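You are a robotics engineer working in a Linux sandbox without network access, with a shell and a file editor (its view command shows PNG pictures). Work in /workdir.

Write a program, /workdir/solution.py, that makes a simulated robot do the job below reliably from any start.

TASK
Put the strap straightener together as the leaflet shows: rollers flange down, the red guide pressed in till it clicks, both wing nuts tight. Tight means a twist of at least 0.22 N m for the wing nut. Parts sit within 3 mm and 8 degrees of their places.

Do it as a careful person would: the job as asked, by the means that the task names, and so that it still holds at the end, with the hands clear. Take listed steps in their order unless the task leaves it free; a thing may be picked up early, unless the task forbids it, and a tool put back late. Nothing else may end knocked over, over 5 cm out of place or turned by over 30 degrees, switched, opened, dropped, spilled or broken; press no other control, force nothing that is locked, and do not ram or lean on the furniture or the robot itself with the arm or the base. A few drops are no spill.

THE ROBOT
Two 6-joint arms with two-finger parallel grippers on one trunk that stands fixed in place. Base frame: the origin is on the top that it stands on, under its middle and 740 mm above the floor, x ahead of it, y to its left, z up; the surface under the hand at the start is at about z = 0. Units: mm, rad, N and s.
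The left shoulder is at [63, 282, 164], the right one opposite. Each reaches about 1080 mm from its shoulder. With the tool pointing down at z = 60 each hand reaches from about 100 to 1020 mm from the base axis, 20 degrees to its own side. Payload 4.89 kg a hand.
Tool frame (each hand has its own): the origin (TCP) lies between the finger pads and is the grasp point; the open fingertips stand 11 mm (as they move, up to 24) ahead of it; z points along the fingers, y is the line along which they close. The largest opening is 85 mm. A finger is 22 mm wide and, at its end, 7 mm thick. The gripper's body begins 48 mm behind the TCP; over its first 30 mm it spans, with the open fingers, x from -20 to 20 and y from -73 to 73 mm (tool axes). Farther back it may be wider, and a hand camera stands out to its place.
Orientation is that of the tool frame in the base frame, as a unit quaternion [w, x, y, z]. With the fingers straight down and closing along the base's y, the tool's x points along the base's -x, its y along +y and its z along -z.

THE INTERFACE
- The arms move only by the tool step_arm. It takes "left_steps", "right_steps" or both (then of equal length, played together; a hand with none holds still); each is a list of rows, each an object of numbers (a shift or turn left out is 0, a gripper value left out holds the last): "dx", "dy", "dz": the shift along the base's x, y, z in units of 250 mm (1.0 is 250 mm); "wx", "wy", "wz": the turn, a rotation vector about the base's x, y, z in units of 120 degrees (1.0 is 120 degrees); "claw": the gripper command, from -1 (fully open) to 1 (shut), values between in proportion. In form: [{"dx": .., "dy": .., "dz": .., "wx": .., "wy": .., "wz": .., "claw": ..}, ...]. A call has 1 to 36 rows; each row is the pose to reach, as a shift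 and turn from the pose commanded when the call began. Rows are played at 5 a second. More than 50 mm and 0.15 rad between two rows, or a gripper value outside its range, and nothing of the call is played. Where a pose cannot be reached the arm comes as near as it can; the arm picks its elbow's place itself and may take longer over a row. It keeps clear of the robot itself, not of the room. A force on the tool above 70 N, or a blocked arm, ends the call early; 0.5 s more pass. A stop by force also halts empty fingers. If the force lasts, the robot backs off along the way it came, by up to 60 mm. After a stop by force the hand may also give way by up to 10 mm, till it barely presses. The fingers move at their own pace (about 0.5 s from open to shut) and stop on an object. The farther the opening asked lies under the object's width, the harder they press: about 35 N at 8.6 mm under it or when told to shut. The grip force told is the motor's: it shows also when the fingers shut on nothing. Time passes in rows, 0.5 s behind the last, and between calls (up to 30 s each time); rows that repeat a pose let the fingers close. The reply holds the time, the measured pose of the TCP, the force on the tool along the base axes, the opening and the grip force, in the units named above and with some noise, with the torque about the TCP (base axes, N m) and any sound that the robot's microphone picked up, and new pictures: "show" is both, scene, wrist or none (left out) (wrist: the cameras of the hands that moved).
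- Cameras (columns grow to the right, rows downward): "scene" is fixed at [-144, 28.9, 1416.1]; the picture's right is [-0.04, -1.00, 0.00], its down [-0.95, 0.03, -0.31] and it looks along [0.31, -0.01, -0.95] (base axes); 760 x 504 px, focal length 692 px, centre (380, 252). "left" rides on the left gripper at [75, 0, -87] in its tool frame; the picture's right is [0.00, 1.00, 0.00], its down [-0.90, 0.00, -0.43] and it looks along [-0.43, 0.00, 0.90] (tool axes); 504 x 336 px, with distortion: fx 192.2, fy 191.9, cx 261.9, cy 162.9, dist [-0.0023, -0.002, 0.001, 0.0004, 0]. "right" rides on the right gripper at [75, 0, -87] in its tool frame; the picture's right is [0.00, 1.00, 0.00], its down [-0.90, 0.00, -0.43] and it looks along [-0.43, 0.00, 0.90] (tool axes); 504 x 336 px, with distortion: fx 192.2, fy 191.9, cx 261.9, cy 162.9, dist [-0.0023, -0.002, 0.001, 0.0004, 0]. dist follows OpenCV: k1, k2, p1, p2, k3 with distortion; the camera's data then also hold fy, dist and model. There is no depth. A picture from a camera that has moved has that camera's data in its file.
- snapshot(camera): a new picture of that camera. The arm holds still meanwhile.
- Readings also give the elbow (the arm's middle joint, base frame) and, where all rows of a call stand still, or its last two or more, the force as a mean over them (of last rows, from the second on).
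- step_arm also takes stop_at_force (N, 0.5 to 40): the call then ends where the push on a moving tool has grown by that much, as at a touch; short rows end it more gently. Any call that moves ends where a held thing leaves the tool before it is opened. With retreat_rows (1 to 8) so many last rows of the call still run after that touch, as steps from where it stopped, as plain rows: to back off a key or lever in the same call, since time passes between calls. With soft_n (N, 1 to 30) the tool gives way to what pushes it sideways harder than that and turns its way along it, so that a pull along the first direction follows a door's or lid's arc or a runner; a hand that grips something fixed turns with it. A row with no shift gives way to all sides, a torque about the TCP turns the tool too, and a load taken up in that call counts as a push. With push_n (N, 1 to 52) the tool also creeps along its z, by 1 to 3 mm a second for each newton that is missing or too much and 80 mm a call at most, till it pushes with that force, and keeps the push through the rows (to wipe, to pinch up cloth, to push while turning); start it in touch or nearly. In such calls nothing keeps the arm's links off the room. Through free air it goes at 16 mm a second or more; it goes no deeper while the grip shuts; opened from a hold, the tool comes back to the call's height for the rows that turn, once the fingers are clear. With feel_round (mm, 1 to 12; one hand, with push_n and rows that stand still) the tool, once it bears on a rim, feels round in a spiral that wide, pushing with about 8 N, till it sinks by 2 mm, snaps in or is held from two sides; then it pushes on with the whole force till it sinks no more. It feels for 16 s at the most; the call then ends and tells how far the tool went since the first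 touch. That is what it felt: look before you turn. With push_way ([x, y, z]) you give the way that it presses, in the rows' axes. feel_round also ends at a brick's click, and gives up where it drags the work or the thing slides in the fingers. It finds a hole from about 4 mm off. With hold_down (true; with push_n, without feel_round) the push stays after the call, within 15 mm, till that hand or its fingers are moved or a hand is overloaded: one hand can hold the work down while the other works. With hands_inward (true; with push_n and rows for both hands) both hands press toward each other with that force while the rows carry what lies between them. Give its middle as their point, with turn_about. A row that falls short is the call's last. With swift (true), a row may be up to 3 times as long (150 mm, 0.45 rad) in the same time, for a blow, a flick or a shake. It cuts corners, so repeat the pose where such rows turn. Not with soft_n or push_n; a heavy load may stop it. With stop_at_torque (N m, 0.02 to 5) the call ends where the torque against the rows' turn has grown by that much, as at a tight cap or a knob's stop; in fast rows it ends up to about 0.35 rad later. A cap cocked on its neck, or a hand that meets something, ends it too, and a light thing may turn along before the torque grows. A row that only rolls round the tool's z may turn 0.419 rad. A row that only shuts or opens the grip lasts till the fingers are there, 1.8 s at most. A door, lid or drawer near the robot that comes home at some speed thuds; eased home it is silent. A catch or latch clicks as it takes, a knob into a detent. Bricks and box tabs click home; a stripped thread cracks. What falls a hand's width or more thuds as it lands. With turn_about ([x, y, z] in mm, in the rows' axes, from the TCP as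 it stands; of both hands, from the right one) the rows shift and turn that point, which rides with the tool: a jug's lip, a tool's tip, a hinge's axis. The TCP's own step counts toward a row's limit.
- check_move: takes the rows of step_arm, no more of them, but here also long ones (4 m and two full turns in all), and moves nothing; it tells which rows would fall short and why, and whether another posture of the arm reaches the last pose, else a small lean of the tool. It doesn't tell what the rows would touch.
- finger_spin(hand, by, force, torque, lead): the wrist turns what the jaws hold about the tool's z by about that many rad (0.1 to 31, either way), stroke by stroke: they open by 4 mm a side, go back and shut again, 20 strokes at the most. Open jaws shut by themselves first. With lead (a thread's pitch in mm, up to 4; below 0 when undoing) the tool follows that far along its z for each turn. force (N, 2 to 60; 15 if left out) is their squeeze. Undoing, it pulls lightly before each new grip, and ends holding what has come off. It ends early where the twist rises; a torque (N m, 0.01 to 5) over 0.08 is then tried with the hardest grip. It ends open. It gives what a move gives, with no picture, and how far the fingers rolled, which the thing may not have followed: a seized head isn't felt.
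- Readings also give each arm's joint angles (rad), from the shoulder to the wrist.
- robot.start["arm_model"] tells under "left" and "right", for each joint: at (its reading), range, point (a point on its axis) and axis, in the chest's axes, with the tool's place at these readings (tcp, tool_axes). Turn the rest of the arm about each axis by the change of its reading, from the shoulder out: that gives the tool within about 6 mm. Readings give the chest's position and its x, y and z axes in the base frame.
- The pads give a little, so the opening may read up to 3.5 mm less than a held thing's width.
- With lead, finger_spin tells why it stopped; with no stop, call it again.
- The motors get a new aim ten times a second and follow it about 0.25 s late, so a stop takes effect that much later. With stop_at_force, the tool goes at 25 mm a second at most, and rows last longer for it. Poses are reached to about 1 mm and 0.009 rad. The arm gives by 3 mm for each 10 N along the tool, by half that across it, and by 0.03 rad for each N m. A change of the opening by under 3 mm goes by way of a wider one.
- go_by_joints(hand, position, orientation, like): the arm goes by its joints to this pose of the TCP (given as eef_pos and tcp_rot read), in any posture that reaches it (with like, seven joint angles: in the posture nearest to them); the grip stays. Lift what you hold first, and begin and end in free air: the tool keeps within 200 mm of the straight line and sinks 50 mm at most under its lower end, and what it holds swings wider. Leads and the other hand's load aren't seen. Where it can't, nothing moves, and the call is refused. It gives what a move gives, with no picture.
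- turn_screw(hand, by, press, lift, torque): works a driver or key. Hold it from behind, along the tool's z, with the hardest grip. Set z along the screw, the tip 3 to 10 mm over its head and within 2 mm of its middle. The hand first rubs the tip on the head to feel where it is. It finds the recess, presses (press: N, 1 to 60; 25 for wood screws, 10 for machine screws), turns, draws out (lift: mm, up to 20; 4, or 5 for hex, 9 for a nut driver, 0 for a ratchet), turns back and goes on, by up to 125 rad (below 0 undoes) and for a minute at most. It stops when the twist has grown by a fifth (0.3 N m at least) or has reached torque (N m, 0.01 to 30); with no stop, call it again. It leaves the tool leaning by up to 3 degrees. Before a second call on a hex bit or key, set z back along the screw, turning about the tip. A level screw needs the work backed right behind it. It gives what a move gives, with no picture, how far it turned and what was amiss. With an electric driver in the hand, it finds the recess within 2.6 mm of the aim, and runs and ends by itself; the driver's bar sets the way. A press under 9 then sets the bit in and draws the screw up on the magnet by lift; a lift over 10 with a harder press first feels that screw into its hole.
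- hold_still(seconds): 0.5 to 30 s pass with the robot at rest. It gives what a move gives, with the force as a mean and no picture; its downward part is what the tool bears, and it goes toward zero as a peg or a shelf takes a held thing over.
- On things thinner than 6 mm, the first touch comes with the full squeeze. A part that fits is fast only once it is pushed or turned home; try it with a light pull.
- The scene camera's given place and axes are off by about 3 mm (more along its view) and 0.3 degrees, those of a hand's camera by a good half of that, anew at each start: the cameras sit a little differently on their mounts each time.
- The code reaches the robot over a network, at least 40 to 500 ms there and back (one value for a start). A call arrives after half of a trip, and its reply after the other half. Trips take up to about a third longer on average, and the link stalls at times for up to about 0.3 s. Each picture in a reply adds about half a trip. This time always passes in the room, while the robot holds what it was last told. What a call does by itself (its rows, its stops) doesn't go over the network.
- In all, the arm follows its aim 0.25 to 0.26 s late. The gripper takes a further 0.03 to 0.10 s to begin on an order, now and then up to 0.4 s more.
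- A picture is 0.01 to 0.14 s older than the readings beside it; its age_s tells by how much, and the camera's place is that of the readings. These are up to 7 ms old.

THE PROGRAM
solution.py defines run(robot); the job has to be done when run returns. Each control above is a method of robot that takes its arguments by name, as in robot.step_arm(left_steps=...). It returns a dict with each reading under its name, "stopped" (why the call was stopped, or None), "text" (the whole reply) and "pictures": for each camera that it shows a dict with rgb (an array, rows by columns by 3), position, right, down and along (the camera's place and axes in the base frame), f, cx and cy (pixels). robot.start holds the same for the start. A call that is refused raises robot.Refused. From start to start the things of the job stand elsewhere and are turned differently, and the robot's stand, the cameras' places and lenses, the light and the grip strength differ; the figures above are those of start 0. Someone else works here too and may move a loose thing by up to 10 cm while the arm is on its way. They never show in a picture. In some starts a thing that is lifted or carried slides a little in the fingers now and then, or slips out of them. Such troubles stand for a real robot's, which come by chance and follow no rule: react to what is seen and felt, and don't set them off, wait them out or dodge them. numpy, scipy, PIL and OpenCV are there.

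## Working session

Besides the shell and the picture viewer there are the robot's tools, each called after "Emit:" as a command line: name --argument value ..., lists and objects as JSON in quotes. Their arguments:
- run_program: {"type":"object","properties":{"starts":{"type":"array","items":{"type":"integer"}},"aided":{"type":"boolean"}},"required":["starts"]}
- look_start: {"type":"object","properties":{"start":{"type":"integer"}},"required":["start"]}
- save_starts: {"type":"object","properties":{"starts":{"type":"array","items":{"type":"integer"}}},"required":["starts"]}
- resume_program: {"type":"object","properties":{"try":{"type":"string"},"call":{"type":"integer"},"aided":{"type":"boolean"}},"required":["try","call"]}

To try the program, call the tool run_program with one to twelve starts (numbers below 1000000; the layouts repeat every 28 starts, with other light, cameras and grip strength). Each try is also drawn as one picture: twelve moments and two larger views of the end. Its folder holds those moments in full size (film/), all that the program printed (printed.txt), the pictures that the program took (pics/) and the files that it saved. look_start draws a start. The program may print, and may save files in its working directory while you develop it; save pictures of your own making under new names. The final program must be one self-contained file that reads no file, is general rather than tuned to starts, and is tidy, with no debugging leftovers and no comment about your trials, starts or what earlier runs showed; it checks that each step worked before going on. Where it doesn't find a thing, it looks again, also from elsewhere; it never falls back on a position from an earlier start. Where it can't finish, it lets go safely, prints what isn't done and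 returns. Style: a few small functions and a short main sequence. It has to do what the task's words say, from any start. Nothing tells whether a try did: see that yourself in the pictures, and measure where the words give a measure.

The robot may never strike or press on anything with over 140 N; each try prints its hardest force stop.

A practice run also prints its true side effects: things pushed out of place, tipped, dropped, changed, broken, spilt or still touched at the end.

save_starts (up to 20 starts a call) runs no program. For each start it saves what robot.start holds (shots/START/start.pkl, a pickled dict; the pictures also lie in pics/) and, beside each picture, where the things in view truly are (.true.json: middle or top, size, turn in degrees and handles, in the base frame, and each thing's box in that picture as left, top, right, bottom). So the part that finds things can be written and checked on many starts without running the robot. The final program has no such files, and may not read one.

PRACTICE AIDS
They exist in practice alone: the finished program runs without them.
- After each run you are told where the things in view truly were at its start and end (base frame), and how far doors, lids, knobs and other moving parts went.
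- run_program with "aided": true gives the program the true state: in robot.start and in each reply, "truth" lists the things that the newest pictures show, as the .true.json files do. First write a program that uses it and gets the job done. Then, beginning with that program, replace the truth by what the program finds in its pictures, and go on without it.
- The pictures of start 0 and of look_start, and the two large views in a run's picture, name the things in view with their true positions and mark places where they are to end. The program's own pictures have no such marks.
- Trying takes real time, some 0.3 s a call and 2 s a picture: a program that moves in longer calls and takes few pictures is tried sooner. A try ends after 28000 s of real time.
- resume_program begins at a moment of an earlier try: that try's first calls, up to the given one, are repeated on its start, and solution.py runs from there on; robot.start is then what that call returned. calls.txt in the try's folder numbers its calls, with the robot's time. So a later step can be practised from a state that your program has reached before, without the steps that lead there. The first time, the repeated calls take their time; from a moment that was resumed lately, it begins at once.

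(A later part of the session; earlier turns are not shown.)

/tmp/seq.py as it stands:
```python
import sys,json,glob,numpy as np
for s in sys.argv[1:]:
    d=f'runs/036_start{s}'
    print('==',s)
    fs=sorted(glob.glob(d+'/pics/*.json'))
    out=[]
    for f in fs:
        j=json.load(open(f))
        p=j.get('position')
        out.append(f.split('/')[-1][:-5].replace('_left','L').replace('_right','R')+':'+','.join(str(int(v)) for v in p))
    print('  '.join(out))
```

View /workdir/v/a.png

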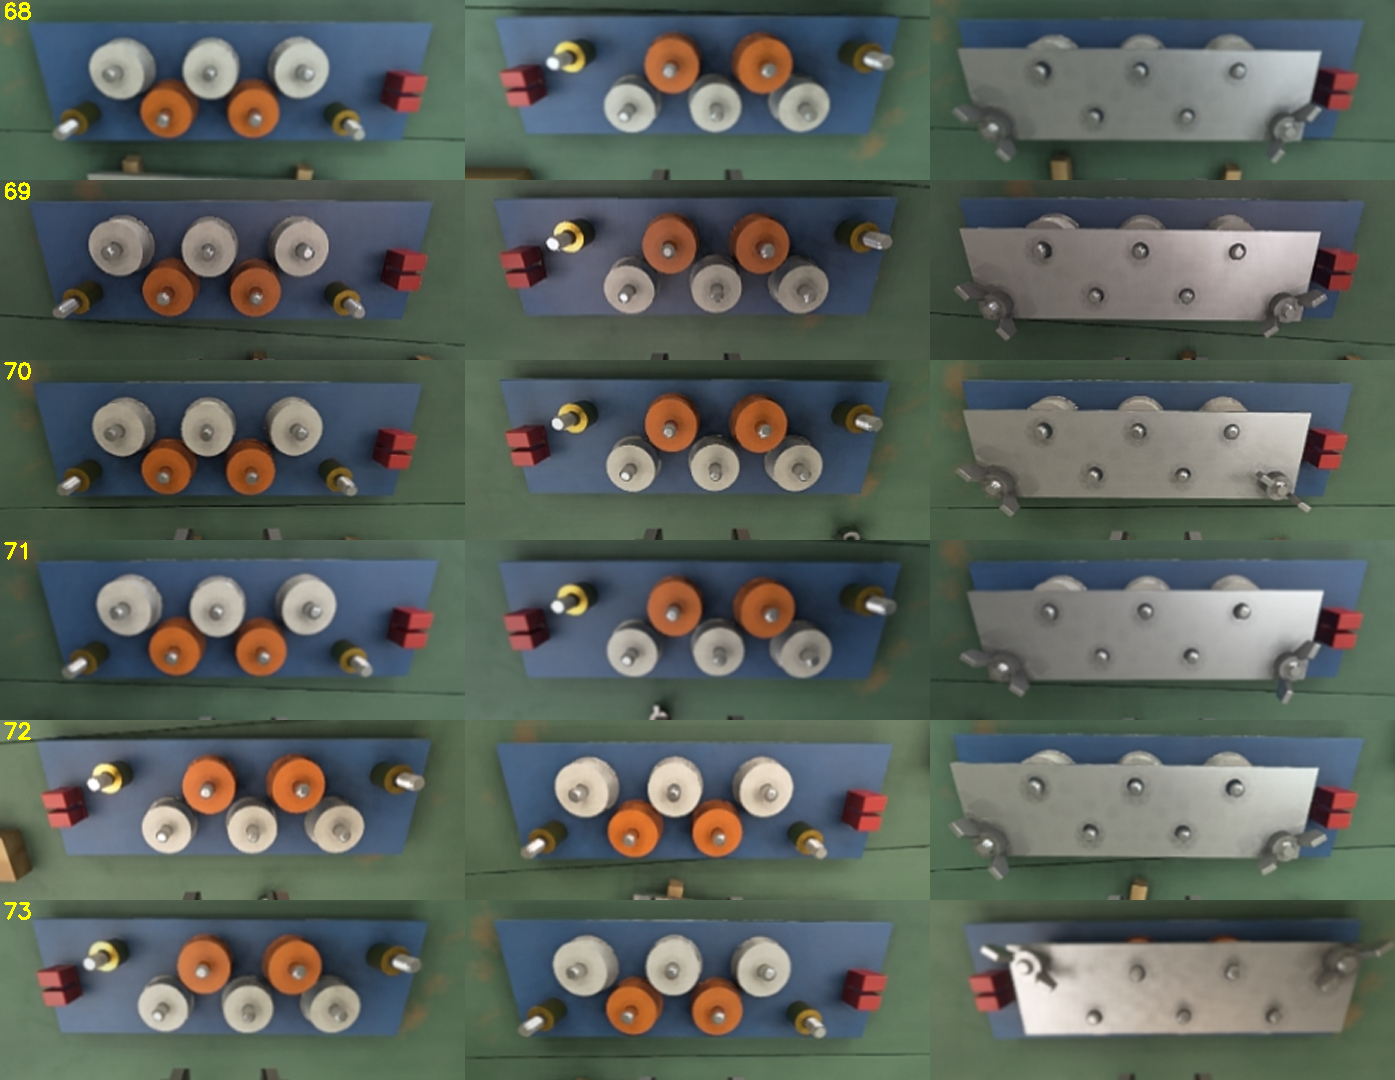

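View /workdir/v/b.png

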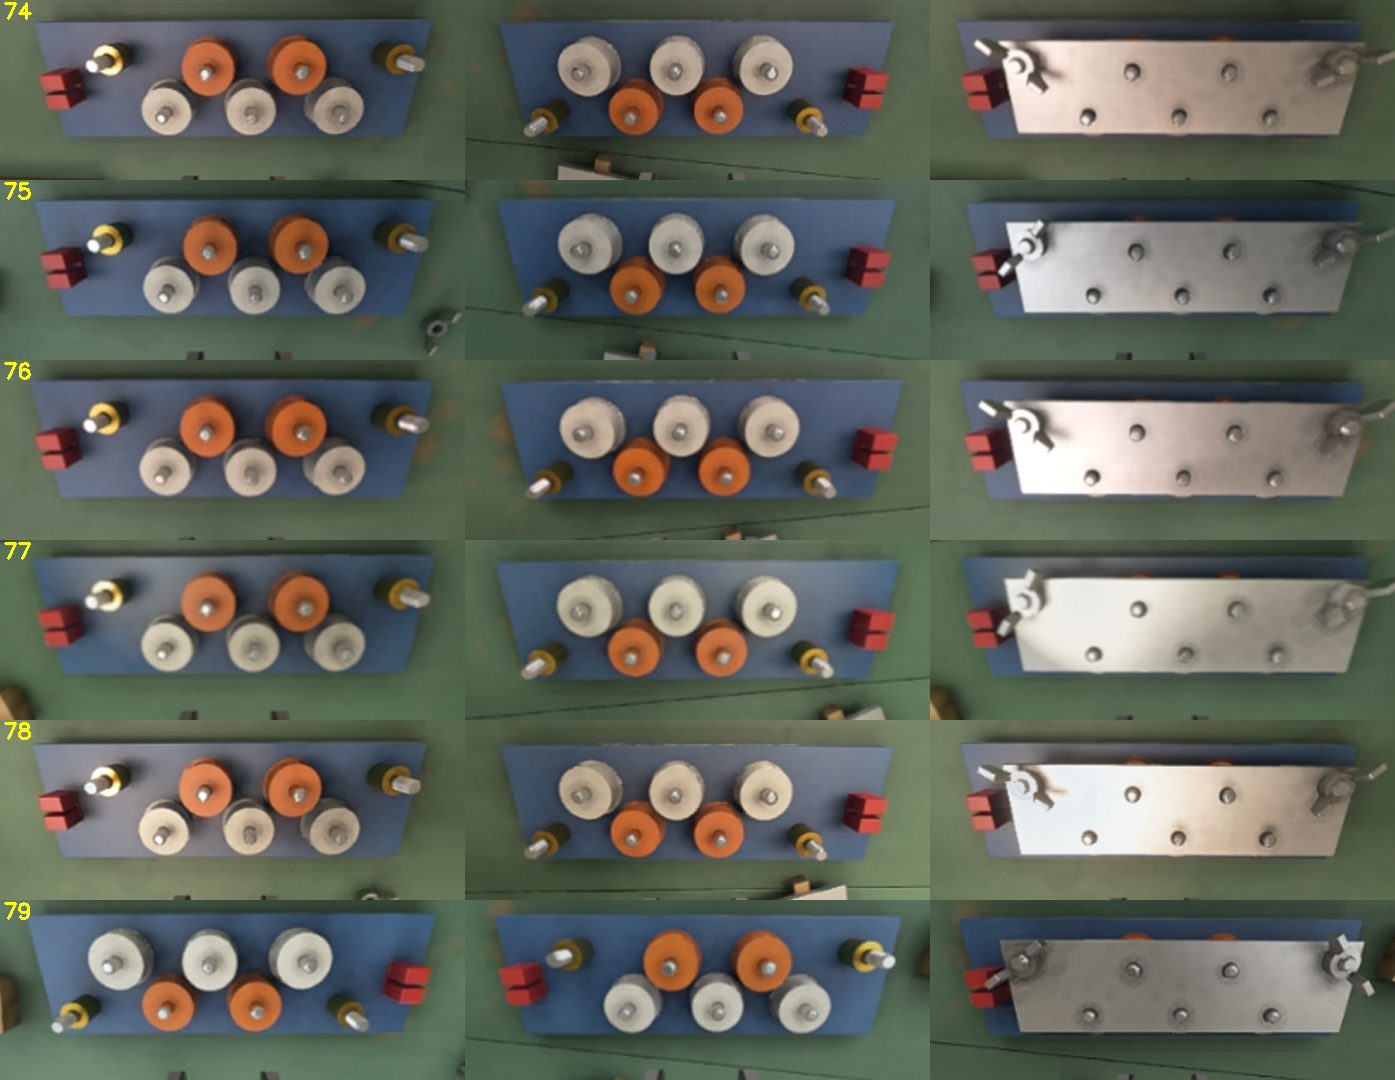

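View /workdir/v/d.png

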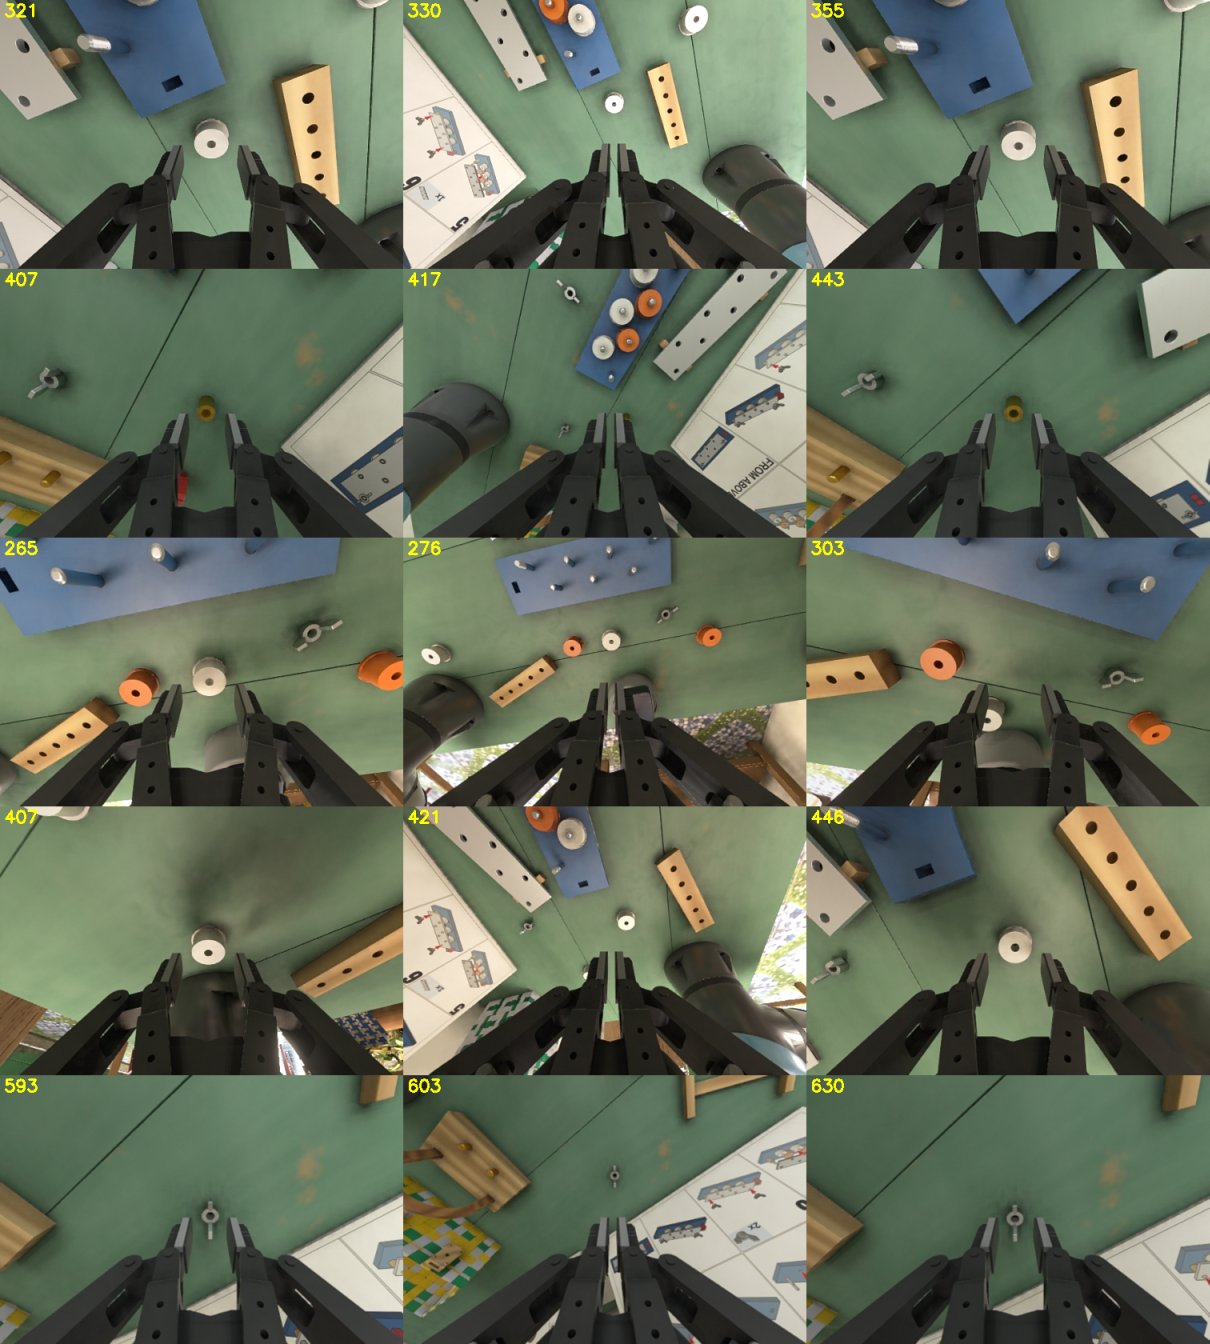

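```bash
cd /workdir && cp solution.py validated_036.py && cmp solution.py cand_036.py
```

```text
(no output)
```

Emit:
run_program --starts '[80,81,82,83,84,85,86,87,88,89,90,93]'

```text
start 80: the program ran to its end; ended at 1189 s after 711 calls; force stops 0; side effects: none; picture: runs/037_start80/film.png
truly, at the start (base frame, mm): straightener base middle [273.0, -48.0, 30.0], turned -91.0 degrees; roller middle [328.0, 236.0, 11.0], turned -10.0 degrees; roller middle [409.0, -216.0, 11.0], turned 69.0 degrees; roller middle [343.0, 124.0, 11.0], turned -152.0 degrees; roller middle [13.0, -112.0, 11.0], turned 163.0 degrees; roller middle [475.0, -124.0, 11.0], turned -69.0 degrees; brass spacer middle [197.0, -69.0, 11.0], turned -10.0 degrees; cover plate middle [370.0, -42.0, 17.0], turned -88.0 degrees; wing nut middle [444.0, 40.0, 10.0], turned 60.0 degrees; wing nut middle [169.0, -333.0, 10.0], turned -177.0 degrees; strap guide middle [313.0, -240.0, 17.0], turned -150.0 degrees; woven hamper middle [600.0, 400.0, 90.0], turned -85.0 degrees; leaflet middle [618.0, -32.0, 133.0], turned -90.0 degrees; plate rest middle [370.0, -42.0, 7.0], turned -88.0 degrees; leaflet middle [609.0, -640.0, 133.0], turned -90.0 degrees
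truly, at the end (base frame, mm): straightener base middle [273.0, -48.0, 30.0], turned -91.0 degrees; axle middle [258.0, -117.0, 30.0], turned -76.0 degrees; roller middle [258.0, -117.0, 29.0], turned 7.0 degrees; axle middle [286.0, -89.0, 30.0], turned -83.0 degrees; roller middle [287.0, -33.0, 29.0], turned 47.0 degrees; axle middle [259.0, -61.0, 30.0], turned -136.0 degrees; roller middle [261.0, -5.0, 29.0], turned -159.0 degrees; axle middle [261.0, -5.0, 30.0], turned -81.0 degrees; roller middle [285.0, -89.0, 29.0], turned -141.0 degrees; axle middle [287.0, -33.0, 30.0], turned -106.0 degrees; roller middle [260.0, -61.0, 29.0], turned -59.0 degrees; cover plate middle [276.0, -62.0, 43.0], turned -91.0 degrees; wing nut middle [294.0, 27.0, 56.0], turned 139.0 degrees; wing nut middle [290.0, -149.0, 56.0], turned 36.0 degrees; strap guide middle [276.0, 63.0, 25.0], turned -92.0 degrees; plate rest middle [370.0, -42.0, 7.0], turned -88.0 degrees
the part has gone
The straightener is put together.

start 81: the program ran to its end; ended at 1268 s after 741 calls; force stops 0; side effects: none; picture: runs/037_start81/film.png
truly, at the start (base frame, mm): straightener base middle [236.0, -18.0, 30.0], turned 91.0 degrees; roller middle [201.0, 202.0, 11.0], turned 107.0 degrees; axle middle [89.0, 110.0, 28.0], turned -86.0 degrees; roller middle [324.0, 164.0, 11.0], turned -19.0 degrees; axle middle [92.0, 81.0, 28.0], turned -86.0 degrees; roller middle [76.0, -48.0, 11.0], turned -24.0 degrees; brass spacer middle [351.0, -268.0, 11.0], turned 103.0 degrees; brass spacer middle [125.0, -115.0, 11.0], turned 68.0 degrees; cover plate middle [395.0, -61.0, 17.0], turned -67.0 degrees; wing nut middle [143.0, 40.0, 10.0], turned 107.0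 degrees; wing nut middle [404.0, -250.0, 10.0], turned -110.0 degrees; woven hamper middle [600.0, 400.0, 90.0], turned -85.0 degrees; leaflet middle [595.0, -127.0, 133.0], turned -93.0 degrees; leaflet middle [609.0, -640.0, 133.0], turned -90.0 degrees
truly, at the end (base frame, mm): straightener base middle [235.0, -19.0, 30.0], turned 91.0 degrees; axle middle [221.0, 21.0, 30.0], turned -43.0 degrees; roller middle [248.0, -7.0, 29.0], turned 153.0 degrees; axle middle [248.0, -6.0, 30.0], turned -62.0 degrees; roller middle [221.0, 21.0, 29.0], turned -133.0 degrees; axle middle [222.0, -35.0, 30.0], turned -62.0 degrees; roller middle [249.0, -62.0, 29.0], turned -16.0 degrees; axle middle [249.0, -62.0, 30.0], turned -44.0 degrees; roller middle [222.0, -35.0, 29.0], turned 172.0 degrees; axle middle [247.0, 50.0, 30.0], turned -61.0 degrees; roller middle [247.0, 50.0, 29.0], turned 117.0 degrees; brass spacer middle [214.0, 81.0, 29.0], turned 119.0 degrees; brass spacer middle [217.0, -95.0, 29.0], turned 64.0 degrees; cover plate middle [233.0, -7.0, 43.0], turned 91.0 degrees; wing nut middle [214.0, 81.0, 56.0], turned 57.0 degrees; wing nut middle [218.0, -95.0, 56.0], turned 32.0 degrees
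The straightener is put together.

start 82: the program ran to its end; ended at 1241 s after 727 calls; force stops 0; side effects: none; picture: runs/037_start82/film.png
truly, at the start (base frame, mm): straightener base middle [249.0, -32.0, 30.0], turned -87.0 degrees; roller middle [502.0, 197.0, 11.0], turned 62.0 degrees; roller middle [151.0, -155.0, 11.0], turned -15.0 degrees; roller middle [140.0, 220.0, 11.0], turned -171.0 degrees; roller middle [218.0, -229.0, 11.0], turned 113.0 degrees; roller middle [335.0, 133.0, 11.0], turned -154.0 degrees; brass spacer middle [427.0, -288.0, 11.0], turned -1.0 degrees; brass spacer middle [152.0, -225.0, 11.0], turned -179.0 degrees; cover plate middle [376.0, -38.0, 17.0], turned -101.0 degrees; wing nut middle [83.0, -32.0, 10.0], turned -19.0 degrees; wing nut middle [182.0, -293.0, 10.0], turned -34.0 degrees; leaflet middle [603.0, -130.0, 133.0], turned -88.0 degrees; woven hamper middle [600.0, 400.0, 90.0], turned -85.0 degrees; plate rest middle [376.0, -38.0, 7.0], turned -101.0 degrees; leaflet middle [609.0, -640.0, 133.0], turned -90.0 degrees
truly, at the end (base frame, mm): straightener base middle [248.0, -31.0, 30.0], turned -87.0 degrees; axle middle [238.0, -100.0, 30.0], turned -71.0 degrees; roller middle [239.0, -100.0, 29.0], turned 77.0 degrees; axle middle [264.0, -71.0, 30.0], turned -86.0 degrees; axle middle [235.0, -44.0, 30.0], turned -42.0 degrees; roller middle [235.0, -44.0, 29.0], turned -122.0 degrees; axle middle [260.0, -15.0, 30.0], turned -95.0 degrees; axle middle [232.0, 11.0, 30.0], turned -42.0 degrees; roller middle [232.0, 11.0, 29.0], turned -151.0 degrees; cover plate middle [251.0, -43.0, 43.0], turned -87.0 degrees; wing nut middle [262.0, 45.0, 56.0], turned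 -137.0 degrees; wing nut middle [273.0, -130.0, 56.0], turned 127.0 degrees; strap guide middle [241.0, 80.0, 25.0], turned 93.0 degrees; plate rest middle [375.0, -38.0, 7.0], turned -101.0 degrees; axle holder middle [217.0, 252.0, 10.0], turned -102.0 degrees; leaflet middle [603.0, -130.0, 133.0], turned -88.0 degrees
The straightener is put together.

start 83: the program ran to its end; ended at 1583 s after 897 calls; force stops 0; side effects: none; picture: runs/037_start83/film.png
truly, at the start (base frame, mm): straightener base middle [174.0, -4.0, 30.0], turned -49.0 degrees; axle middle [217.0, 291.0, 28.0], turned -101.0 degrees; roller middle [346.0, 343.0, 11.0], turned -27.0 degrees; axle middle [212.0, 261.0, 28.0], turned -101.0 degrees; roller middle [269.0, -229.0, 11.0], turned -4.0 degrees; axle middle [206.0, 232.0, 28.0], turned -101.0 degrees; axle middle [201.0, 202.0, 28.0], turned -101.0 degrees; roller middle [197.0, -239.0, 11.0], turned 26.0 degrees; axle middle [195.0, 173.0, 28.0], turned -101.0 degrees; roller middle [458.0, -65.0, 11.0], turned 147.0 degrees; brass spacer middle [317.0, -151.0, 11.0], turned 67.0 degrees; brass spacer middle [483.0, -216.0, 11.0], turned 156.0 degrees; cover plate middle [360.0, -8.0, 17.0], turned -76.0 degrees; wing nut middle [406.0, -240.0, 10.0], turned 21.0 degrees; wing nut middle [243.0, -165.0, 10.0], turned 49.0 degrees; strap guide middle [87.0, -207.0, 17.0], turned -60.0 degrees
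truly, at the end (base frame, mm): straightener base middle [174.0, -2.0, 30.0], turned -49.0 degrees; axle middle [209.0, -63.0, 30.0], turned -124.0 degrees; roller middle [172.0, -21.0, 29.0], turned -57.0 degrees; axle middle [210.0, -25.0, 30.0], turned -94.0 degrees; axle middle [172.0, -21.0, 30.0], turned -63.0 degrees; roller middle [209.0, -63.0, 29.0], turned 175.0 degrees; axle middle [174.0, 18.0, 30.0], turned -70.0 degrees; axle middle [135.0, 22.0, 30.0], turned -78.0 degrees; roller middle [135.0, 21.0, 29.0], turned -29.0 degrees; cover plate middle [184.0, -11.0, 43.0], turned -49.0 degrees; wing nut middle [254.0, -66.0, 56.0], turned 126.0 degrees; wing nut middle [139.0, 67.0, 56.0], turned 125.0 degrees; strap guide middle [101.0, 82.0, 25.0], turned -49.0 degrees; plate rest middle [359.0, -8.0, 7.0], turned -76.0 degrees; axle holder middle [206.0, 233.0, 10.0], turned -101.0 degrees; leaflet middle [615.0, -39.0, 133.0], turned -89.0 degrees
stopped in row 9 (right hand): the held thing left the tool; the commanded pose is now the measured one
the part has gone
The straightener is put together.

start 84: the program ran to its end; ended at 1165 s after 733 calls; force stops 0; side effects: none; picture: runs/037_start84/film.png
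truly, at the start (base frame, mm): straightener base middle [264.0, -31.0, 30.0], turned -93.0 degrees; axle middle [197.0, 259.0, 28.0], turned -89.0 degrees; roller middle [117.0, 26.0, 11.0], turned -136.0 degrees; axle middle [198.0, 229.0, 28.0], turned -89.0 degrees; roller middle [147.0, -238.0, 11.0], turned -100.0 degrees; axle middle [199.0, 199.0, 28.0], turned -89.0 degrees; roller middle [410.0, 146.0, 11.0], turned 153.0 degrees; axle middle [199.0, 169.0, 28.0], turned -89.0 degrees; roller middle [385.0, -323.0, 11.0], turned -19.0 degrees; axle middle [200.0, 139.0, 28.0], turned -89.0 degrees; roller middle [551.0, 156.0, 11.0], turned 13.0 degrees; brass spacer middle [89.0, -220.0, 11.0], turned 48.0 degrees; brass spacer middle [148.0, -156.0, 11.0], turned -176.0 degrees; cover plate middle [368.0, -47.0, 17.0], turned -88.0 degrees; wing nut middle [230.0, -255.0, 10.0], turned -148.0 degrees; wing nut middle [386.0, -223.0, 10.0], turned 141.0 degrees
truly, at the end (base frame, mm): straightener base middle [264.0, -30.0, 30.0], turned -93.0 degrees; axle middle [247.0, -98.0, 30.0], turned -50.0 degrees; roller middle [253.0, 14.0, 29.0], turned -85.0 degrees; axle middle [275.0, -71.0, 30.0], turned -71.0 degrees; roller middle [278.0, -15.0, 29.0], turned -112.0 degrees; axle middle [250.0, -42.0, 30.0], turned -48.0 degrees; roller middle [250.0, -42.0, 29.0], turned 118.0 degrees; axle middle [278.0, -15.0, 30.0], turned -76.0 degrees; roller middle [275.0, -71.0, 29.0], turned 4.0 degrees; axle middle [253.0, 14.0, 30.0], turned -60.0 degrees; roller middle [247.0, -98.0, 29.0], turned -48.0 degrees; cover plate middle [266.0, -43.0, 43.0], turned -93.0 degrees; wing nut middle [287.0, 44.0, 56.0], turned -48.0 degrees; wing nut middle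 [278.0, -132.0, 56.0], turned -150.0 degrees; strap guide middle [270.0, 81.0, 25.0], turned -93.0 degrees; plate rest middle [367.0, -47.0, 7.0], turned -88.0 degrees
The straightener is put together.

start 85: the program ran to its end; ended at 1305 s after 766 calls; force stops 0; side effects: none; picture: runs/037_start85/film.png
truly, at the start (base frame, mm): straightener base middle [185.0, -58.0, 30.0], turned -97.0 degrees; axle middle [84.0, 247.0, 28.0], turned -92.0 degrees; axle middle [83.0, 217.0, 28.0], turned -92.0 degrees; roller middle [284.0, -328.0, 11.0], turned -124.0 degrees; axle middle [82.0, 187.0, 28.0], turned -92.0 degrees; roller middle [474.0, 241.0, 11.0], turned 77.0 degrees; axle middle [81.0, 157.0, 28.0], turned -92.0 degrees; roller middle [383.0, -392.0, 11.0], turned 157.0 degrees; brass spacer middle [241.0, -238.0, 11.0], turned -122.0 degrees; brass spacer middle [270.0, 62.0, 11.0], turned -35.0 degrees; cover plate middle [403.0, -30.0, 17.0], turned -87.0 degrees; wing nut middle [379.0, -302.0, 10.0], turned 171.0 degrees; strap guide middle [338.0, -241.0, 17.0], turned 61.0 degrees; leaflet middle [609.0, -112.0, 133.0], turned -87.0 degrees; woven hamper middle [600.0, 400.0, 90.0], turned -85.0 degrees; plate rest middle [403.0, -30.0, 7.0], turned -87.0 degrees
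truly, at the end (base frame, mm): straightener base middle [184.0, -58.0, 30.0], turned -97.0 degrees; axle middle [162.0, -124.0, 30.0], turned -82.0 degrees; roller middle [176.0, -13.0, 29.0], turned -36.0 degrees; axle middle [192.0, -99.0, 30.0], turned -81.0 degrees; axle middle [168.0, -69.0, 30.0], turned -53.0 degrees; roller middle [162.0, -124.0, 29.0], turned 90.0 degrees; axle middle [199.0, -44.0, 30.0], turned -83.0 degrees; axle middle [176.0, -13.0, 30.0], turned -52.0 degrees; roller middle [168.0, -69.0, 29.0], turned 115.0 degrees; brass spacer middle [190.0, -160.0, 29.0], turned -127.0 degrees; cover plate middle [185.0, -70.0, 43.0], turned -97.0 degrees; wing nut middle [190.0, -160.0, 56.0], turned -65.0 degrees; wing nut middle [212.0, 15.0, 56.0], turned 128.0 degrees; strap guide middle [198.0, 53.0, 25.0], turned 82.0 degrees; plate rest middle [403.0, -30.0, 7.0], turned -87.0 degrees; axle holder middle [81.0, 188.0, 10.0], turned -92.0 degrees
the part has gone
The straightener is put together.

start 86: the program ran to its end; ended at 2689 s after 1300 calls; force stops 0; side effects: none; picture: runs/037_start86/film.png
truly, at the start (base frame, mm): straightener base middle [270.0, -37.0, 30.0], turned -84.0 degrees; roller middle [276.0, 313.0, 11.0], turned 167.0 degrees; axle middle [68.0, 182.0, 28.0], turned -88.0 degrees; roller middle [375.0, -156.0, 11.0], turned -128.0 degrees; roller middle [104.0, -31.0, 11.0], turned 83.0 degrees; roller middle [18.0, -237.0, 11.0], turned 35.0 degrees; roller middle [139.0, 154.0, 11.0], turned -97.0 degrees; brass spacer middle [339.0, -281.0, 11.0], turned 74.0 degrees; brass spacer middle [115.0, -126.0, 11.0], turned -163.0 degrees; cover plate middle [376.0, 1.0,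 17.0], turned -90.0 degrees; wing nut middle [227.0, -301.0, 10.0], turned -7.0 degrees; strap guide middle [441.0, -132.0, 17.0], turned -107.0 degrees; leaflet middle [586.0, -30.0, 133.0], turned -93.0 degrees; basket handle middle [260.0, -465.0, 65.0], turned -90.0 degrees; woven hamper middle [600.0, 400.0, 90.0], turned -85.0 degrees; brass pin middle [285.0, -415.0, 23.0], turned -90.0 degrees
truly, at the end (base frame, mm): straightener base middle [270.0, -37.0, 30.0], turned -84.0 degrees; axle middle [252.0, 5.0, 30.0], turned -130.0 degrees; roller middle [276.0, 313.0, 11.0], turned 167.0 degrees; axle middle [-42.0, 146.0, 4.0], turned 12.0 degrees; roller middle [375.0, -156.0, 11.0], turned -128.0 degrees; axle middle [37.0, 214.0, 4.0], turned -164.0 degrees; roller middle [104.0, -31.0, 11.0], turned 83.0 degrees; axle middle [258.0, -50.0, 30.0], turned -83.0 degrees; roller middle [18.0, -237.0, 11.0], turned 35.0 degrees; roller middle [139.0, 154.0, 11.0], turned -97.0 degrees; brass spacer middle [339.0, -281.0, 11.0], turned 74.0 degrees; brass spacer middle [115.0, -126.0, 11.0], turned -163.0 degrees; cover plate middle [376.0, 1.0, 17.0], turned -90.0 degrees; wing nut middle [227.0, -301.0, 10.0], turned -7.0 degrees; wing nut middle [85.0, -292.0, 10.0], turned 29.0 degrees; strap guide middle [441.0, -132.0, 17.0], turned -107.0 degrees
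the base is not where it was
the part does not go in
the part does not go in
the part is not where it was seen
the part is not where it was seen
the part does not go in
the part is not where it was seen
the part is not where it was seen
the part is not where it was seen
the part is not where it was seen
the part is not where it was seen
the part is not where it was seen
the part is not where it was seen
the part is not where it was seen
the part has gone
no grasp is in reach
the part is not where it was seen
the part is not where it was seen
the part is not where it was seen
the part is not where it was seen
the part is not where it was seen
the part is not where it was seen
the part is not where it was seen
Not done: axle, axle, white roller, orange roller, white roller, orange roller, white roller, spacer, spacer, guide, cover, wing nut, wing nut

start 87: the program ran to its end; ended at 1299 s after 717 calls; force stops 0; side effects: none; picture: runs/037_start87/film.png
truly, at the start (base frame, mm): straightener base middle [251.0, -34.0, 30.0], turned -82.0 degrees; roller middle [464.0, 58.0, 11.0], turned -43.0 degrees; roller middle [34.0, -82.0, 11.0], turned -162.0 degrees; roller middle [51.0, 104.0, 11.0], turned -159.0 degrees; roller middle [341.0, -213.0, 11.0], turned 41.0 degrees; roller middle [449.0, 253.0, 11.0], turned 156.0 degrees; brass spacer middle [113.0, -24.0, 11.0], turned 152.0 degrees; brass spacer middle [404.0, -320.0, 11.0], turned -155.0 degrees; cover plate middle [372.0, -29.0, 17.0], turned -98.0 degrees; wing nut middle [-12.0, -219.0, 10.0], turned 143.0 degrees; wing nut middle [114.0, -164.0, 10.0], turned -21.0 degrees; strap guide middle [186.0, -317.0, 17.0], turned -34.0 degrees; woven hamper middle [600.0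, 400.0, 90.0], turned -85.0 degrees; leaflet middle [616.0, -29.0, 133.0], turned -90.0 degrees; plate rest middle [371.0, -29.0, 7.0], turned -98.0 degrees; axle holder middle [321.0, 266.0, 10.0], turned -77.0 degrees
truly, at the end (base frame, mm): straightener base middle [251.0, -34.0, 30.0], turned -82.0 degrees; axle middle [247.0, -104.0, 30.0], turned -36.0 degrees; roller middle [231.0, 7.0, 29.0], turned -56.0 degrees; axle middle [270.0, -72.0, 30.0], turned -53.0 degrees; roller middle [270.0, -72.0, 29.0], turned 3.0 degrees; axle middle [239.0, -48.0, 30.0], turned -8.0 degrees; roller middle [239.0, -48.0, 29.0], turned -117.0 degrees; axle middle [231.0, 7.0, 30.0], turned -37.0 degrees; roller middle [262.0, -16.0, 29.0], turned 35.0 degrees; axle middle [262.0, -16.0, 30.0], turned -36.0 degrees; roller middle [247.0, -104.0, 29.0], turned -162.0 degrees; cover plate middle [255.0, -45.0, 43.0], turned -82.0 degrees; wing nut middle [284.0, -131.0, 56.0], turned 29.0 degrees; wing nut middle [259.0, 44.0, 56.0], turned 130.0 degrees; strap guide middle [235.0, 77.0, 25.0], turned 98.0 degrees; plate rest middle [371.0, -29.0, 7.0], turned -98.0 degrees
The straightener is put together.

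start 88: the program ran to its end; ended at 1176 s after 683 calls; force stops 0; side effects: none; picture: runs/037_start88/film.png
truly, at the start (base frame, mm): straightener base middle [264.0, -20.0, 30.0], turned -96.0 degrees; roller middle [172.0, -79.0, 11.0], turned 2.0 degrees; roller middle [83.0, -5.0, 11.0], turned -63.0 degrees; roller middle [250.0, 150.0, 11.0], turned 174.0 degrees; roller middle [344.0, -231.0, 11.0], turned 78.0 degrees; roller middle [443.0, 203.0, 11.0], turned 74.0 degrees; brass spacer middle [366.0, -299.0, 11.0], turned -36.0 degrees; brass spacer middle [137.0, -219.0, 11.0], turned 145.0 degrees; cover plate middle [390.0, -50.0, 17.0], turned -79.0 degrees; wing nut middle [97.0, -135.0, 10.0], turned 126.0 degrees; wing nut middle [362.0, 121.0, 10.0], turned 85.0 degrees; strap guide middle [404.0, -270.0, 17.0], turned -13.0 degrees; woven hamper middle [600.0, 400.0, 90.0], turned -85.0 degrees; leaflet middle [595.0, -37.0, 133.0], turned -90.0 degrees; plate rest middle [389.0, -50.0, 7.0], turned -79.0 degrees
truly, at the end (base frame, mm): straightener base middle [262.0, -20.0, 30.0], turned -97.0 degrees; axle middle [240.0, -87.0, 30.0], turned -63.0 degrees; roller middle [254.0, 24.0, 29.0], turned -7.0 degrees; axle middle [270.0, -62.0, 30.0], turned -52.0 degrees; roller middle [277.0, -7.0, 29.0], turned -71.0 degrees; axle middle [247.0, -31.0, 30.0], turned -51.0 degrees; roller middle [247.0, -31.0, 29.0], turned 178.0 degrees; axle middle [277.0, -7.0, 30.0], turned -52.0 degrees; roller middle [270.0, -62.0, 29.0], turned 65.0 degrees; axle middle [254.0, 24.0, 30.0], turned -63.0 degrees; roller middle [240.0, -87.0, 29.0], turned 148.0 degrees; brass spacer middle [269.0, -122.0, 29.0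], turned -42.0 degrees; brass spacer middle [291.0, 52.0, 29.0], turned 145.0 degrees; cover plate middle [262.0, -33.0, 43.0], turned -97.0 degrees; wing nut middle [268.0, -122.0, 56.0], turned 123.0 degrees; wing nut middle [290.0, 52.0, 56.0], turned -136.0 degrees
The straightener is put together.

start 89: the program ran to its end; ended at 1405 s after 760 calls; force stops 0; side effects: none; picture: runs/037_start89/film.png
truly, at the start (base frame, mm): straightener base middle [255.0, -3.0, 30.0], turned -92.0 degrees; roller middle [210.0, 197.0, 11.0], turned -69.0 degrees; axle middle [88.0, 253.0, 28.0], turned -103.0 degrees; roller middle [56.0, -87.0, 11.0], turned -108.0 degrees; axle middle [82.0, 224.0, 28.0], turned -103.0 degrees; roller middle [388.0, 135.0, 11.0], turned 132.0 degrees; axle middle [75.0, 195.0, 28.0], turned -103.0 degrees; roller middle [426.0, -280.0, 11.0], turned -100.0 degrees; axle middle [68.0, 166.0, 28.0], turned -103.0 degrees; roller middle [454.0, 210.0, 11.0], turned 58.0 degrees; brass spacer middle [329.0, -193.0, 11.0], turned 97.0 degrees; brass spacer middle [187.0, -230.0, 11.0], turned 165.0 degrees; cover plate middle [378.0, -36.0, 17.0], turned -109.0 degrees; wing nut middle [114.0, -66.0, 10.0], turned 113.0 degrees; strap guide middle [157.0, -151.0, 17.0], turned 113.0 degrees; woven hamper middle [600.0, 450.0, 90.0], turned -85.0 degrees
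truly, at the end (base frame, mm): straightener base middle [253.0, -4.0, 30.0], turned -91.0 degrees; axle middle [238.0, -72.0, 30.0], turned -77.0 degrees; roller middle [240.0, -16.0, 29.0], turned -122.0 degrees; axle middle [266.0, -45.0, 30.0], turned -59.0 degrees; roller middle [267.0, 11.0, 29.0], turned -106.0 degrees; axle middle [240.0, -16.0, 30.0], turned -107.0 degrees; roller middle [241.0, 40.0, 29.0], turned 133.0 degrees; axle middle [267.0, 11.0, 30.0], turned -93.0 degrees; roller middle [266.0, -44.0, 29.0], turned -87.0 degrees; axle middle [241.0, 40.0, 30.0], turned -43.0 degrees; roller middle [239.0, -72.0, 29.0], turned 92.0 degrees; cover plate middle [256.0, -17.0, 43.0], turned -92.0 degrees; wing nut middle [270.0, -105.0, 56.0], turned -144.0 degrees; wing nut middle [274.0, 71.0, 56.0], turned 143.0 degrees; strap guide middle [256.0, 108.0, 25.0], turned 88.0 degrees; plate rest middle [333.0, -22.0, 7.0], turned -92.0 degrees
stopped in row 2 (right hand): the held thing left the tool; the commanded pose is now the measured one
The straightener is put together.

start 90: the program ran to its end; ended at 1470 s after 870 calls; force stops 0; side effects: none; picture: runs/037_start90/film.png
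truly, at the start (base frame, mm): straightener base middle [262.0, -38.0, 30.0], turned -87.0 degrees; axle middle [206.0, 299.0, 28.0], turned -52.0 degrees; roller middle [455.0, 43.0, 11.0], turned -157.0 degrees; axle middle [224.0, 275.0, 28.0], turned -52.0 degrees; roller middle [459.0, -42.0, 11.0], turned 133.0 degrees; axle middle [242.0, 251.0, 28.0], turned -52.0 degrees; roller middle [120.0, 74.0, 11.0], turned -144.0 degrees; axle middle [261.0, 228.0, 28.0], turned -52.0 degrees; roller middle [406.0, -223.0, 11.0], turned 91.0 degrees; axle middle [279.0, 204.0, 28.0], turned -52.0 degrees; roller middle [355.0, 246.0, 11.0], turned -123.0 degrees; brass spacer middle [120.0, -268.0, 11.0], turned -27.0 degrees; brass spacer middle [258.0, -210.0, 11.0], turned 140.0 degrees; cover plate middle [378.0, -37.0, 17.0], turned -92.0 degrees; wing nut middle [172.0, -157.0, 10.0], turned 11.0 degrees; wing nut middle [161.0, -61.0, 10.0], turned -49.0 degrees
truly, at the end (base frame, mm): straightener base middle [261.0, -38.0, 30.0], turned -87.0 degrees; axle middle [252.0, -107.0, 30.0], turned -12.0 degrees; roller middle [248.0, -51.0, 29.0], turned -126.0 degrees; axle middle [277.0, -78.0, 30.0], turned -42.0 degrees; roller middle [277.0, -78.0, 29.0], turned -81.0 degrees; axle middle [248.0, -51.0, 30.0], turned -12.0 degrees; roller middle [245.0, 4.0, 29.0], turned -135.0 degrees; axle middle [273.0, -22.0, 30.0], turned -41.0 degrees; roller middle [273.0, -22.0, 29.0], turned 71.0 degrees; axle middle [245.0, 4.0, 30.0], turned -12.0 degrees; roller middle [252.0, -107.0, 29.0], turned -168.0 degrees; brass spacer middle [276.0, 39.0, 29.0], turned 136.0 degrees; cover plate middle [264.0, -50.0, 43.0], turned -86.0 degrees; wing nut middle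 [286.0, -138.0, 56.0], turned 31.0 degrees; wing nut middle [275.0, 38.0, 56.0], turned -39.0 degrees; strap guide middle [254.0, 73.0, 25.0], turned 94.0 degrees
the part has gone
stopped in row 9 (left hand): the held thing left the tool; the commanded pose is now the measured one
The straightener is put together.

start 93: the program ran to its end; ended at 1271 s after 735 calls; force stops 0; side effects: none; picture: runs/037_start93/film.png
truly, at the start (base frame, mm): straightener base middle [150.0, -27.0, 30.0], turned -83.0 degrees; axle middle [182.0, 264.0, 28.0], turned -88.0 degrees; roller middle [265.0, 320.0, 11.0], turned -93.0 degrees; axle middle [183.0, 234.0, 28.0], turned -88.0 degrees; roller middle [282.0, 10.0, 11.0], turned -141.0 degrees; axle middle [184.0, 204.0, 28.0], turned -88.0 degrees; roller middle [324.0, 140.0, 11.0], turned -44.0 degrees; axle middle [186.0, 174.0, 28.0], turned -88.0 degrees; roller middle [181.0, -243.0, 11.0], turned 59.0 degrees; axle middle [187.0, 144.0, 28.0], turned -88.0 degrees; roller middle [180.0, 364.0, 11.0], turned 115.0 degrees; brass spacer middle [243.0, -237.0, 11.0], turned 102.0 degrees; brass spacer middle [358.0, -198.0, 11.0], turned 35.0 degrees; cover plate middle [377.0, -60.0, 17.0], turned -88.0 degrees; strap guide middle [297.0, -259.0, 17.0], turned 85.0 degrees; leaflet middle [580.0, -130.0, 133.0], turned -84.0 degrees
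truly, at the end (base frame, mm): straightener base middle [149.0, -27.0, 30.0], turned -83.0 degrees; axle middle [144.0, -97.0, 30.0], turned -67.0 degrees; roller middle [138.0, -42.0, 29.0], turned -95.0 degrees; axle middle [168.0, -66.0, 30.0], turned -69.0 degrees; roller middle [161.0, -10.0, 29.0], turned -172.0 degrees; axle middle [138.0, -41.0, 30.0], turned -37.0 degrees; roller middle [131.0, 15.0, 29.0], turned -38.0 degrees; axle middle [161.0, -10.0, 30.0], turned -65.0 degrees; roller middle [168.0, -66.0, 29.0], turned 28.0 degrees; axle middle [131.0, 14.0, 30.0], turned -93.0 degrees; roller middle [144.0, -97.0, 29.0], turned 20.0 degrees; brass spacer middle [181.0, -125.0, 29.0], turned 36.0 degrees; cover plate middle [154.0, -40.0, 43.0], turned -83.0 degrees; wing nut middle [159.0, 50.0, 56.0], turned -124.0 degrees; wing nut middle [180.0, -125.0, 56.0], turned 26.0 degrees; strap guide middle [136.0, 84.0, 25.0], turned -83.0 degrees
The straightener is put together.
```

```bash
cd /workdir; cmp solution.py validated_036.py && echo same; sed -i 's/036_start/037_start/' /tmp/seq.py; python /tmp/seq.py 86 89
```

```text
same
== 86
000L:533,150,379  000R:395,-424,398  000_scene:-64,-36,1068  007L:329,176,487  011L:314,-30,219  015L:264,10,257  019L:223,-39,217  022L:273,-79,258  027L:472,289,487  030L:342,457,308  034L:288,288,307  037L:292,121,309  041L:289,-51,306  044L:290,-219,311  052L:106,154,222  062L:116,148,181  072L:304,12,224  079L:307,11,225  089L:106,196,194  099L:127,177,152  1001R:289,-189,307  1004R:288,-20,308  1007R:292,147,306  1012R:50,-268,310  1015R:81,-103,306  1018R:94,94,307  1023R:266,296,306  1026R:255,103,310  1029R:241,-84,307  1032R:227,-249,308  1035R:240,-389,306  1043L:469,289,489  1046L:344,461,307  1049L:288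,287,306  1052L:288,119,309  1055L:290,-50,308  1058L:292,-221,309  1068R:131,199,212  1072R:131,199,289  1075R:313,-33,216  1078R:271,-80,257  1081R:223,-40,218  1084R:263,10,257  1088R:468,-360,487  1091R:343,-531,308  1094R:309,-361,307  1097R:287,-190,308  109L:322,66,197  1100R:289,-20,305  1103R:288,150,308  1108R:106,214,198  1112R:100,228,181  1117R:98,229,288  1120R:315,-31,216  1123R:271,-79,258  1126R:223,-39,217  1129R:262,9,259  1132R:470,-362,488  1135R:340,-528,305  1138R:309,-363,310  1141R:290,-188,307  1144R:289,-23,308  1147R:288,148,307  1153R:-50,226,208  1162R:-51,225,315  1165R:312,-30,217  1168R:271,-80,259  1171R:223,-39,218  1174R:263,9,257  1177R:468,-360,488  1180R:339,-532,305  1183R:311,-358,309  1186R:290,-193,308  1189R:287,-19,307  1192R:290,148,306  1198R:146,206,125  1206R:145,207,209  1209R:314,-32,216  120L:321,69,196  1212R:270,-78,259  1215R:223,-40,217  1218R:262,9,258  1224R:-115,238,193  1230R:-115,237,270  1234R:263,9,258  1237R:224,-39,218  1240R:272,-81,258  1243R:313,-30,219  1246R:467,-362,486  1249R:343,-528,307  1252R:308,-362,308  1255R:289,-190,308  1258R:287,-18,307  1261R:291,148,307  1266R:53,-273,308  1269R:78,-100,305  1272R:94,93,310  1277R:265,297,307  1280R:257,101,308  1283R:243,-84,308  1286R:226,-248,307  1289R:237,-389,307  1297L:468,288,488  1300L:343,458,308  1303L:291,289,307  1306L:289,120,309  1309L:292,-50,309  130L:105,190,213  1312L:287,-218,304  1318L:73,277,225  1324L:74,275,300  1327L:314,-29,219  1330L:265,10,256  1333L:225,-40,217  1336L:273,-81,259  1339L:469,290,487  1342L:342,459,309  1345L:288,288,307  1348L:289,118,306  1351L:290,-50,309  1354L:290,-220,308  1364L:66,238,224  136L:121,177,169  144L:305,10,211  152L:305,9,214  163R:314,-29,217  166R:276,-80,258  169R:224,-40,217  173R:265,9,257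  179R:138,160,212  185R:137,167,169  193R:350,-105,212  203R:140,168,287  206R:312,-32,217  209R:271,-80,258  213R:222,-40,218  216R:262,9,257  224R:133,186,214  230R:135,190,168  238R:320,-25,211  244R:319,-25,210  250R:318,-23,211  257R:323,-26,208  262R:317,-21,210  268R:318,-27,209  275R:317,-22,209  279R:320,-21,210  295R:134,187,287  298R:310,-28,217  301R:272,-81,258  304R:222,-40,217  307R:262,8,257  315R:136,164,211  321R:139,164,169  328R:318,-24,210  334R:320,-26,209  339R:319,-23,210  344R:322,-27,210  350R:316,-24,208  356R:319,-27,209  361R:318,-20,210  365R:322,-24,208  378R:137,163,289  381R:311,-30,217  384R:273,-82,257  387R:223,-38,217  390R:263,8,258  398R:128,178,212  404R:137,196,169  411R:318,-23,215  416R:318,-24,212  420R:318,-24,286  424R:312,-30,217  427R:271,-81,259  430R:222,-41,217  433R:263,9,258  440R:136,160,211  444R:136,161,288  448R:313,-32,217  451R:272,-80,258  454R:221,-40,217  457R:262,8,258  464R:125,179,214  468R:123,179,285  471R:314,-31,220  475R:270,-81,257  478R:223,-38,216  481R:262,7,258  488R:104,186,223  498R:38,196,190  507R:225,17,235  513R:225,16,233  518R:228,17,232  524R:224,17,233  529R:227,14,232  536R:226,19,232  541R:227,12,231  546R:223,16,231  564R:38,201,309  567R:265,10,257  570R:221,-41,218  573R:271,-80,258  576R:313,-31,217  582R:92,115,213  586R:92,114,288  589R:312,-31,217  592R:272,-80,257  596R:222,-39,218  599R:264,8,258  605R:101,190,196  609R:29,218,200  617R:29,217,310  622R:272,-79,257  625R:223,-40,218  628R:263,9,257  632R:469,-360,487  635R:340,-530,310  638R:310,-361,305  641R:288,-189,309  644R:289,-23,306  647R:289,149,309  655R:104,172,158  663R:103,172,251  666R:312,-32,218  669R:272,-80,258  672R:223,-39,217  675R:264,9,258  679R:467,-361,487  682R:342,-532,306  685R:311,-360,309  688R:286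,-191,308  691R:288,-20,308  694R:288,151,306  700R:136,110,170  708R:135,112,252  711R:312,-32,218  714R:272,-79,257  717R:223,-40,217  720R:264,8,258  727R:421,-324,170  735R:422,-324,253  738R:313,-32,215  741R:272,-79,258  744R:222,-39,218  747R:264,9,257  750R:466,-361,488  753R:345,-531,310  756R:306,-360,306  759R:289,-190,306  762R:288,-21,308  765R:289,150,306  772R:123,173,167  780R:125,174,253  783R:311,-29,219  786R:273,-81,257  789R:221,-38,217  792R:264,10,256  795R:467,-361,488  798R:342,-531,307  801R:309,-358,308  804R:288,-191,307  807R:289,-22,308  810R:289,152,306  816R:82,223,168  825R:82,224,252  828R:313,-31,217  831R:272,-81,257  834R:223,-39,218  837R:262,9,258  840R:468,-360,488  843R:344,-532,305  846R:308,-359,307  849R:287,-191,311  852R:289,-22,308  855R:286,152,304  860R:109,214,198  864R:44,155,182  869R:42,154,288  873R:316,-28,216  876R:271,-80,259  879R:224,-39,217  882R:262,8,257  893R:89,177,141  905R:72,171,102  913R:71,172,253  916R:312,-31,217  919R:272,-80,258  922R:222,-39,218  925R:262,8,257  929R:468,-359,487  932R:342,-530,307  935R:310,-361,308  938R:287,-190,308  941R:289,-20,305  944R:290,149,309  949R:53,-273,310  952R:82,-102,306  955R:91,95,307  960R:269,296,308  963R:254,103,307  966R:240,-84,309  969R:225,-251,307  972R:240,-390,308  976R:240,-390,308  979R:264,9,256  982R:221,-41,217  986R:272,-78,259  989R:312,-33,217  992R:467,-359,489  995R:343,-530,306  998R:309,-362,307
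== 89
000L:394,377,367  000R:466,-142,415  000_scene:99,-188,1063  007L:328,175,489  011L:300,-1,216  015L:257,44,258  018L:211,3,217  022L:252,-47,258  027L:470,325,488  030L:346,492,311  034L:287,322,309  037L:291,153,305  041L:289,-16,307  044L:288,-188,305  052L:136,212,214  058L:132,208,168  067L:297,92,215  075L:298,92,214  086R:297,-3,217  090R:253,-46,257  094R:208,-1,217  097R:255,42,258  104R:148,183,212  110R:145,183,170  118R:340,-9,213  124R:338,-7,211  130R:148,198,211  137R:153,202,170  145R:309,-37,214  154R:308,-38,213  161R:155,232,213  167R:157,228,169  175R:335,-66,214  181R:335,-65,213  187R:181,218,194  197R:176,221,152  205R:297,-143,195  213R:302,-141,196  219R:304,-140,272  223R:296,-3,217  226R:250,-46,258  229R:206,0,216  232R:254,43,259  239R:308,134,188  245R:312,136,147  253R:163,44,213  258R:163,43,211  265R:158,-121,173  274R:149,-116,127  283R:359,-16,193  291R:359,-14,194  300R:252,133,189  306R:250,135,145  314R:215,-88,213  320R:219,-85,212  327R:426,-355,188  333R:429,-353,146  340R:281,-118,210  347R:285,-111,210  353R:378,196,187  359R:379,199,148  367R:179,-126,211  374R:183,-125,214  378R:183,-126,287  381R:296,-3,217  385R:252,-48,258  388R:209,-2,219  391R:252,42,258  398R:254,-206,190  404R:254,-217,146  411R:205,36,209  420R:208,36,215  426R:151,-245,199  435R:140,-248,159  443R:225,-129,225  452R:221,-131,226  461R:189,-218,195  467R:183,-218,155  474R:251,34,214  482R:254,30,209  486R:254,31,284  489R:297,-5,218  492R:250,-47,258  495R:205,-2,215  498R:254,42,259  505R:353,-106,186  511R:349,-107,141  521R:351,-106,290  524R:295,-4,213  527R:250,-47,260  531R:207,-2,217  534R:253,43,257  539R:373,-94,196  542R:406,32,200  548R:433,4,148  557R:254,36,225  564R:259,35,225  570R:258,34,301  573R:253,42,258  576R:207,0,219  579R:250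,-48,256  582R:296,-3,217  588R:187,-78,198  592R:140,-134,183  598R:140,-134,141  605R:349,76,209  690R:302,3,212  700L:12,-192,185  706L:9,-192,140  714L:252,-177,213  798L:195,-112,212  802L:195,-109,288  805L:253,-49,259  808L:207,-2,218  811L:256,42,257  814L:298,-3,218
```

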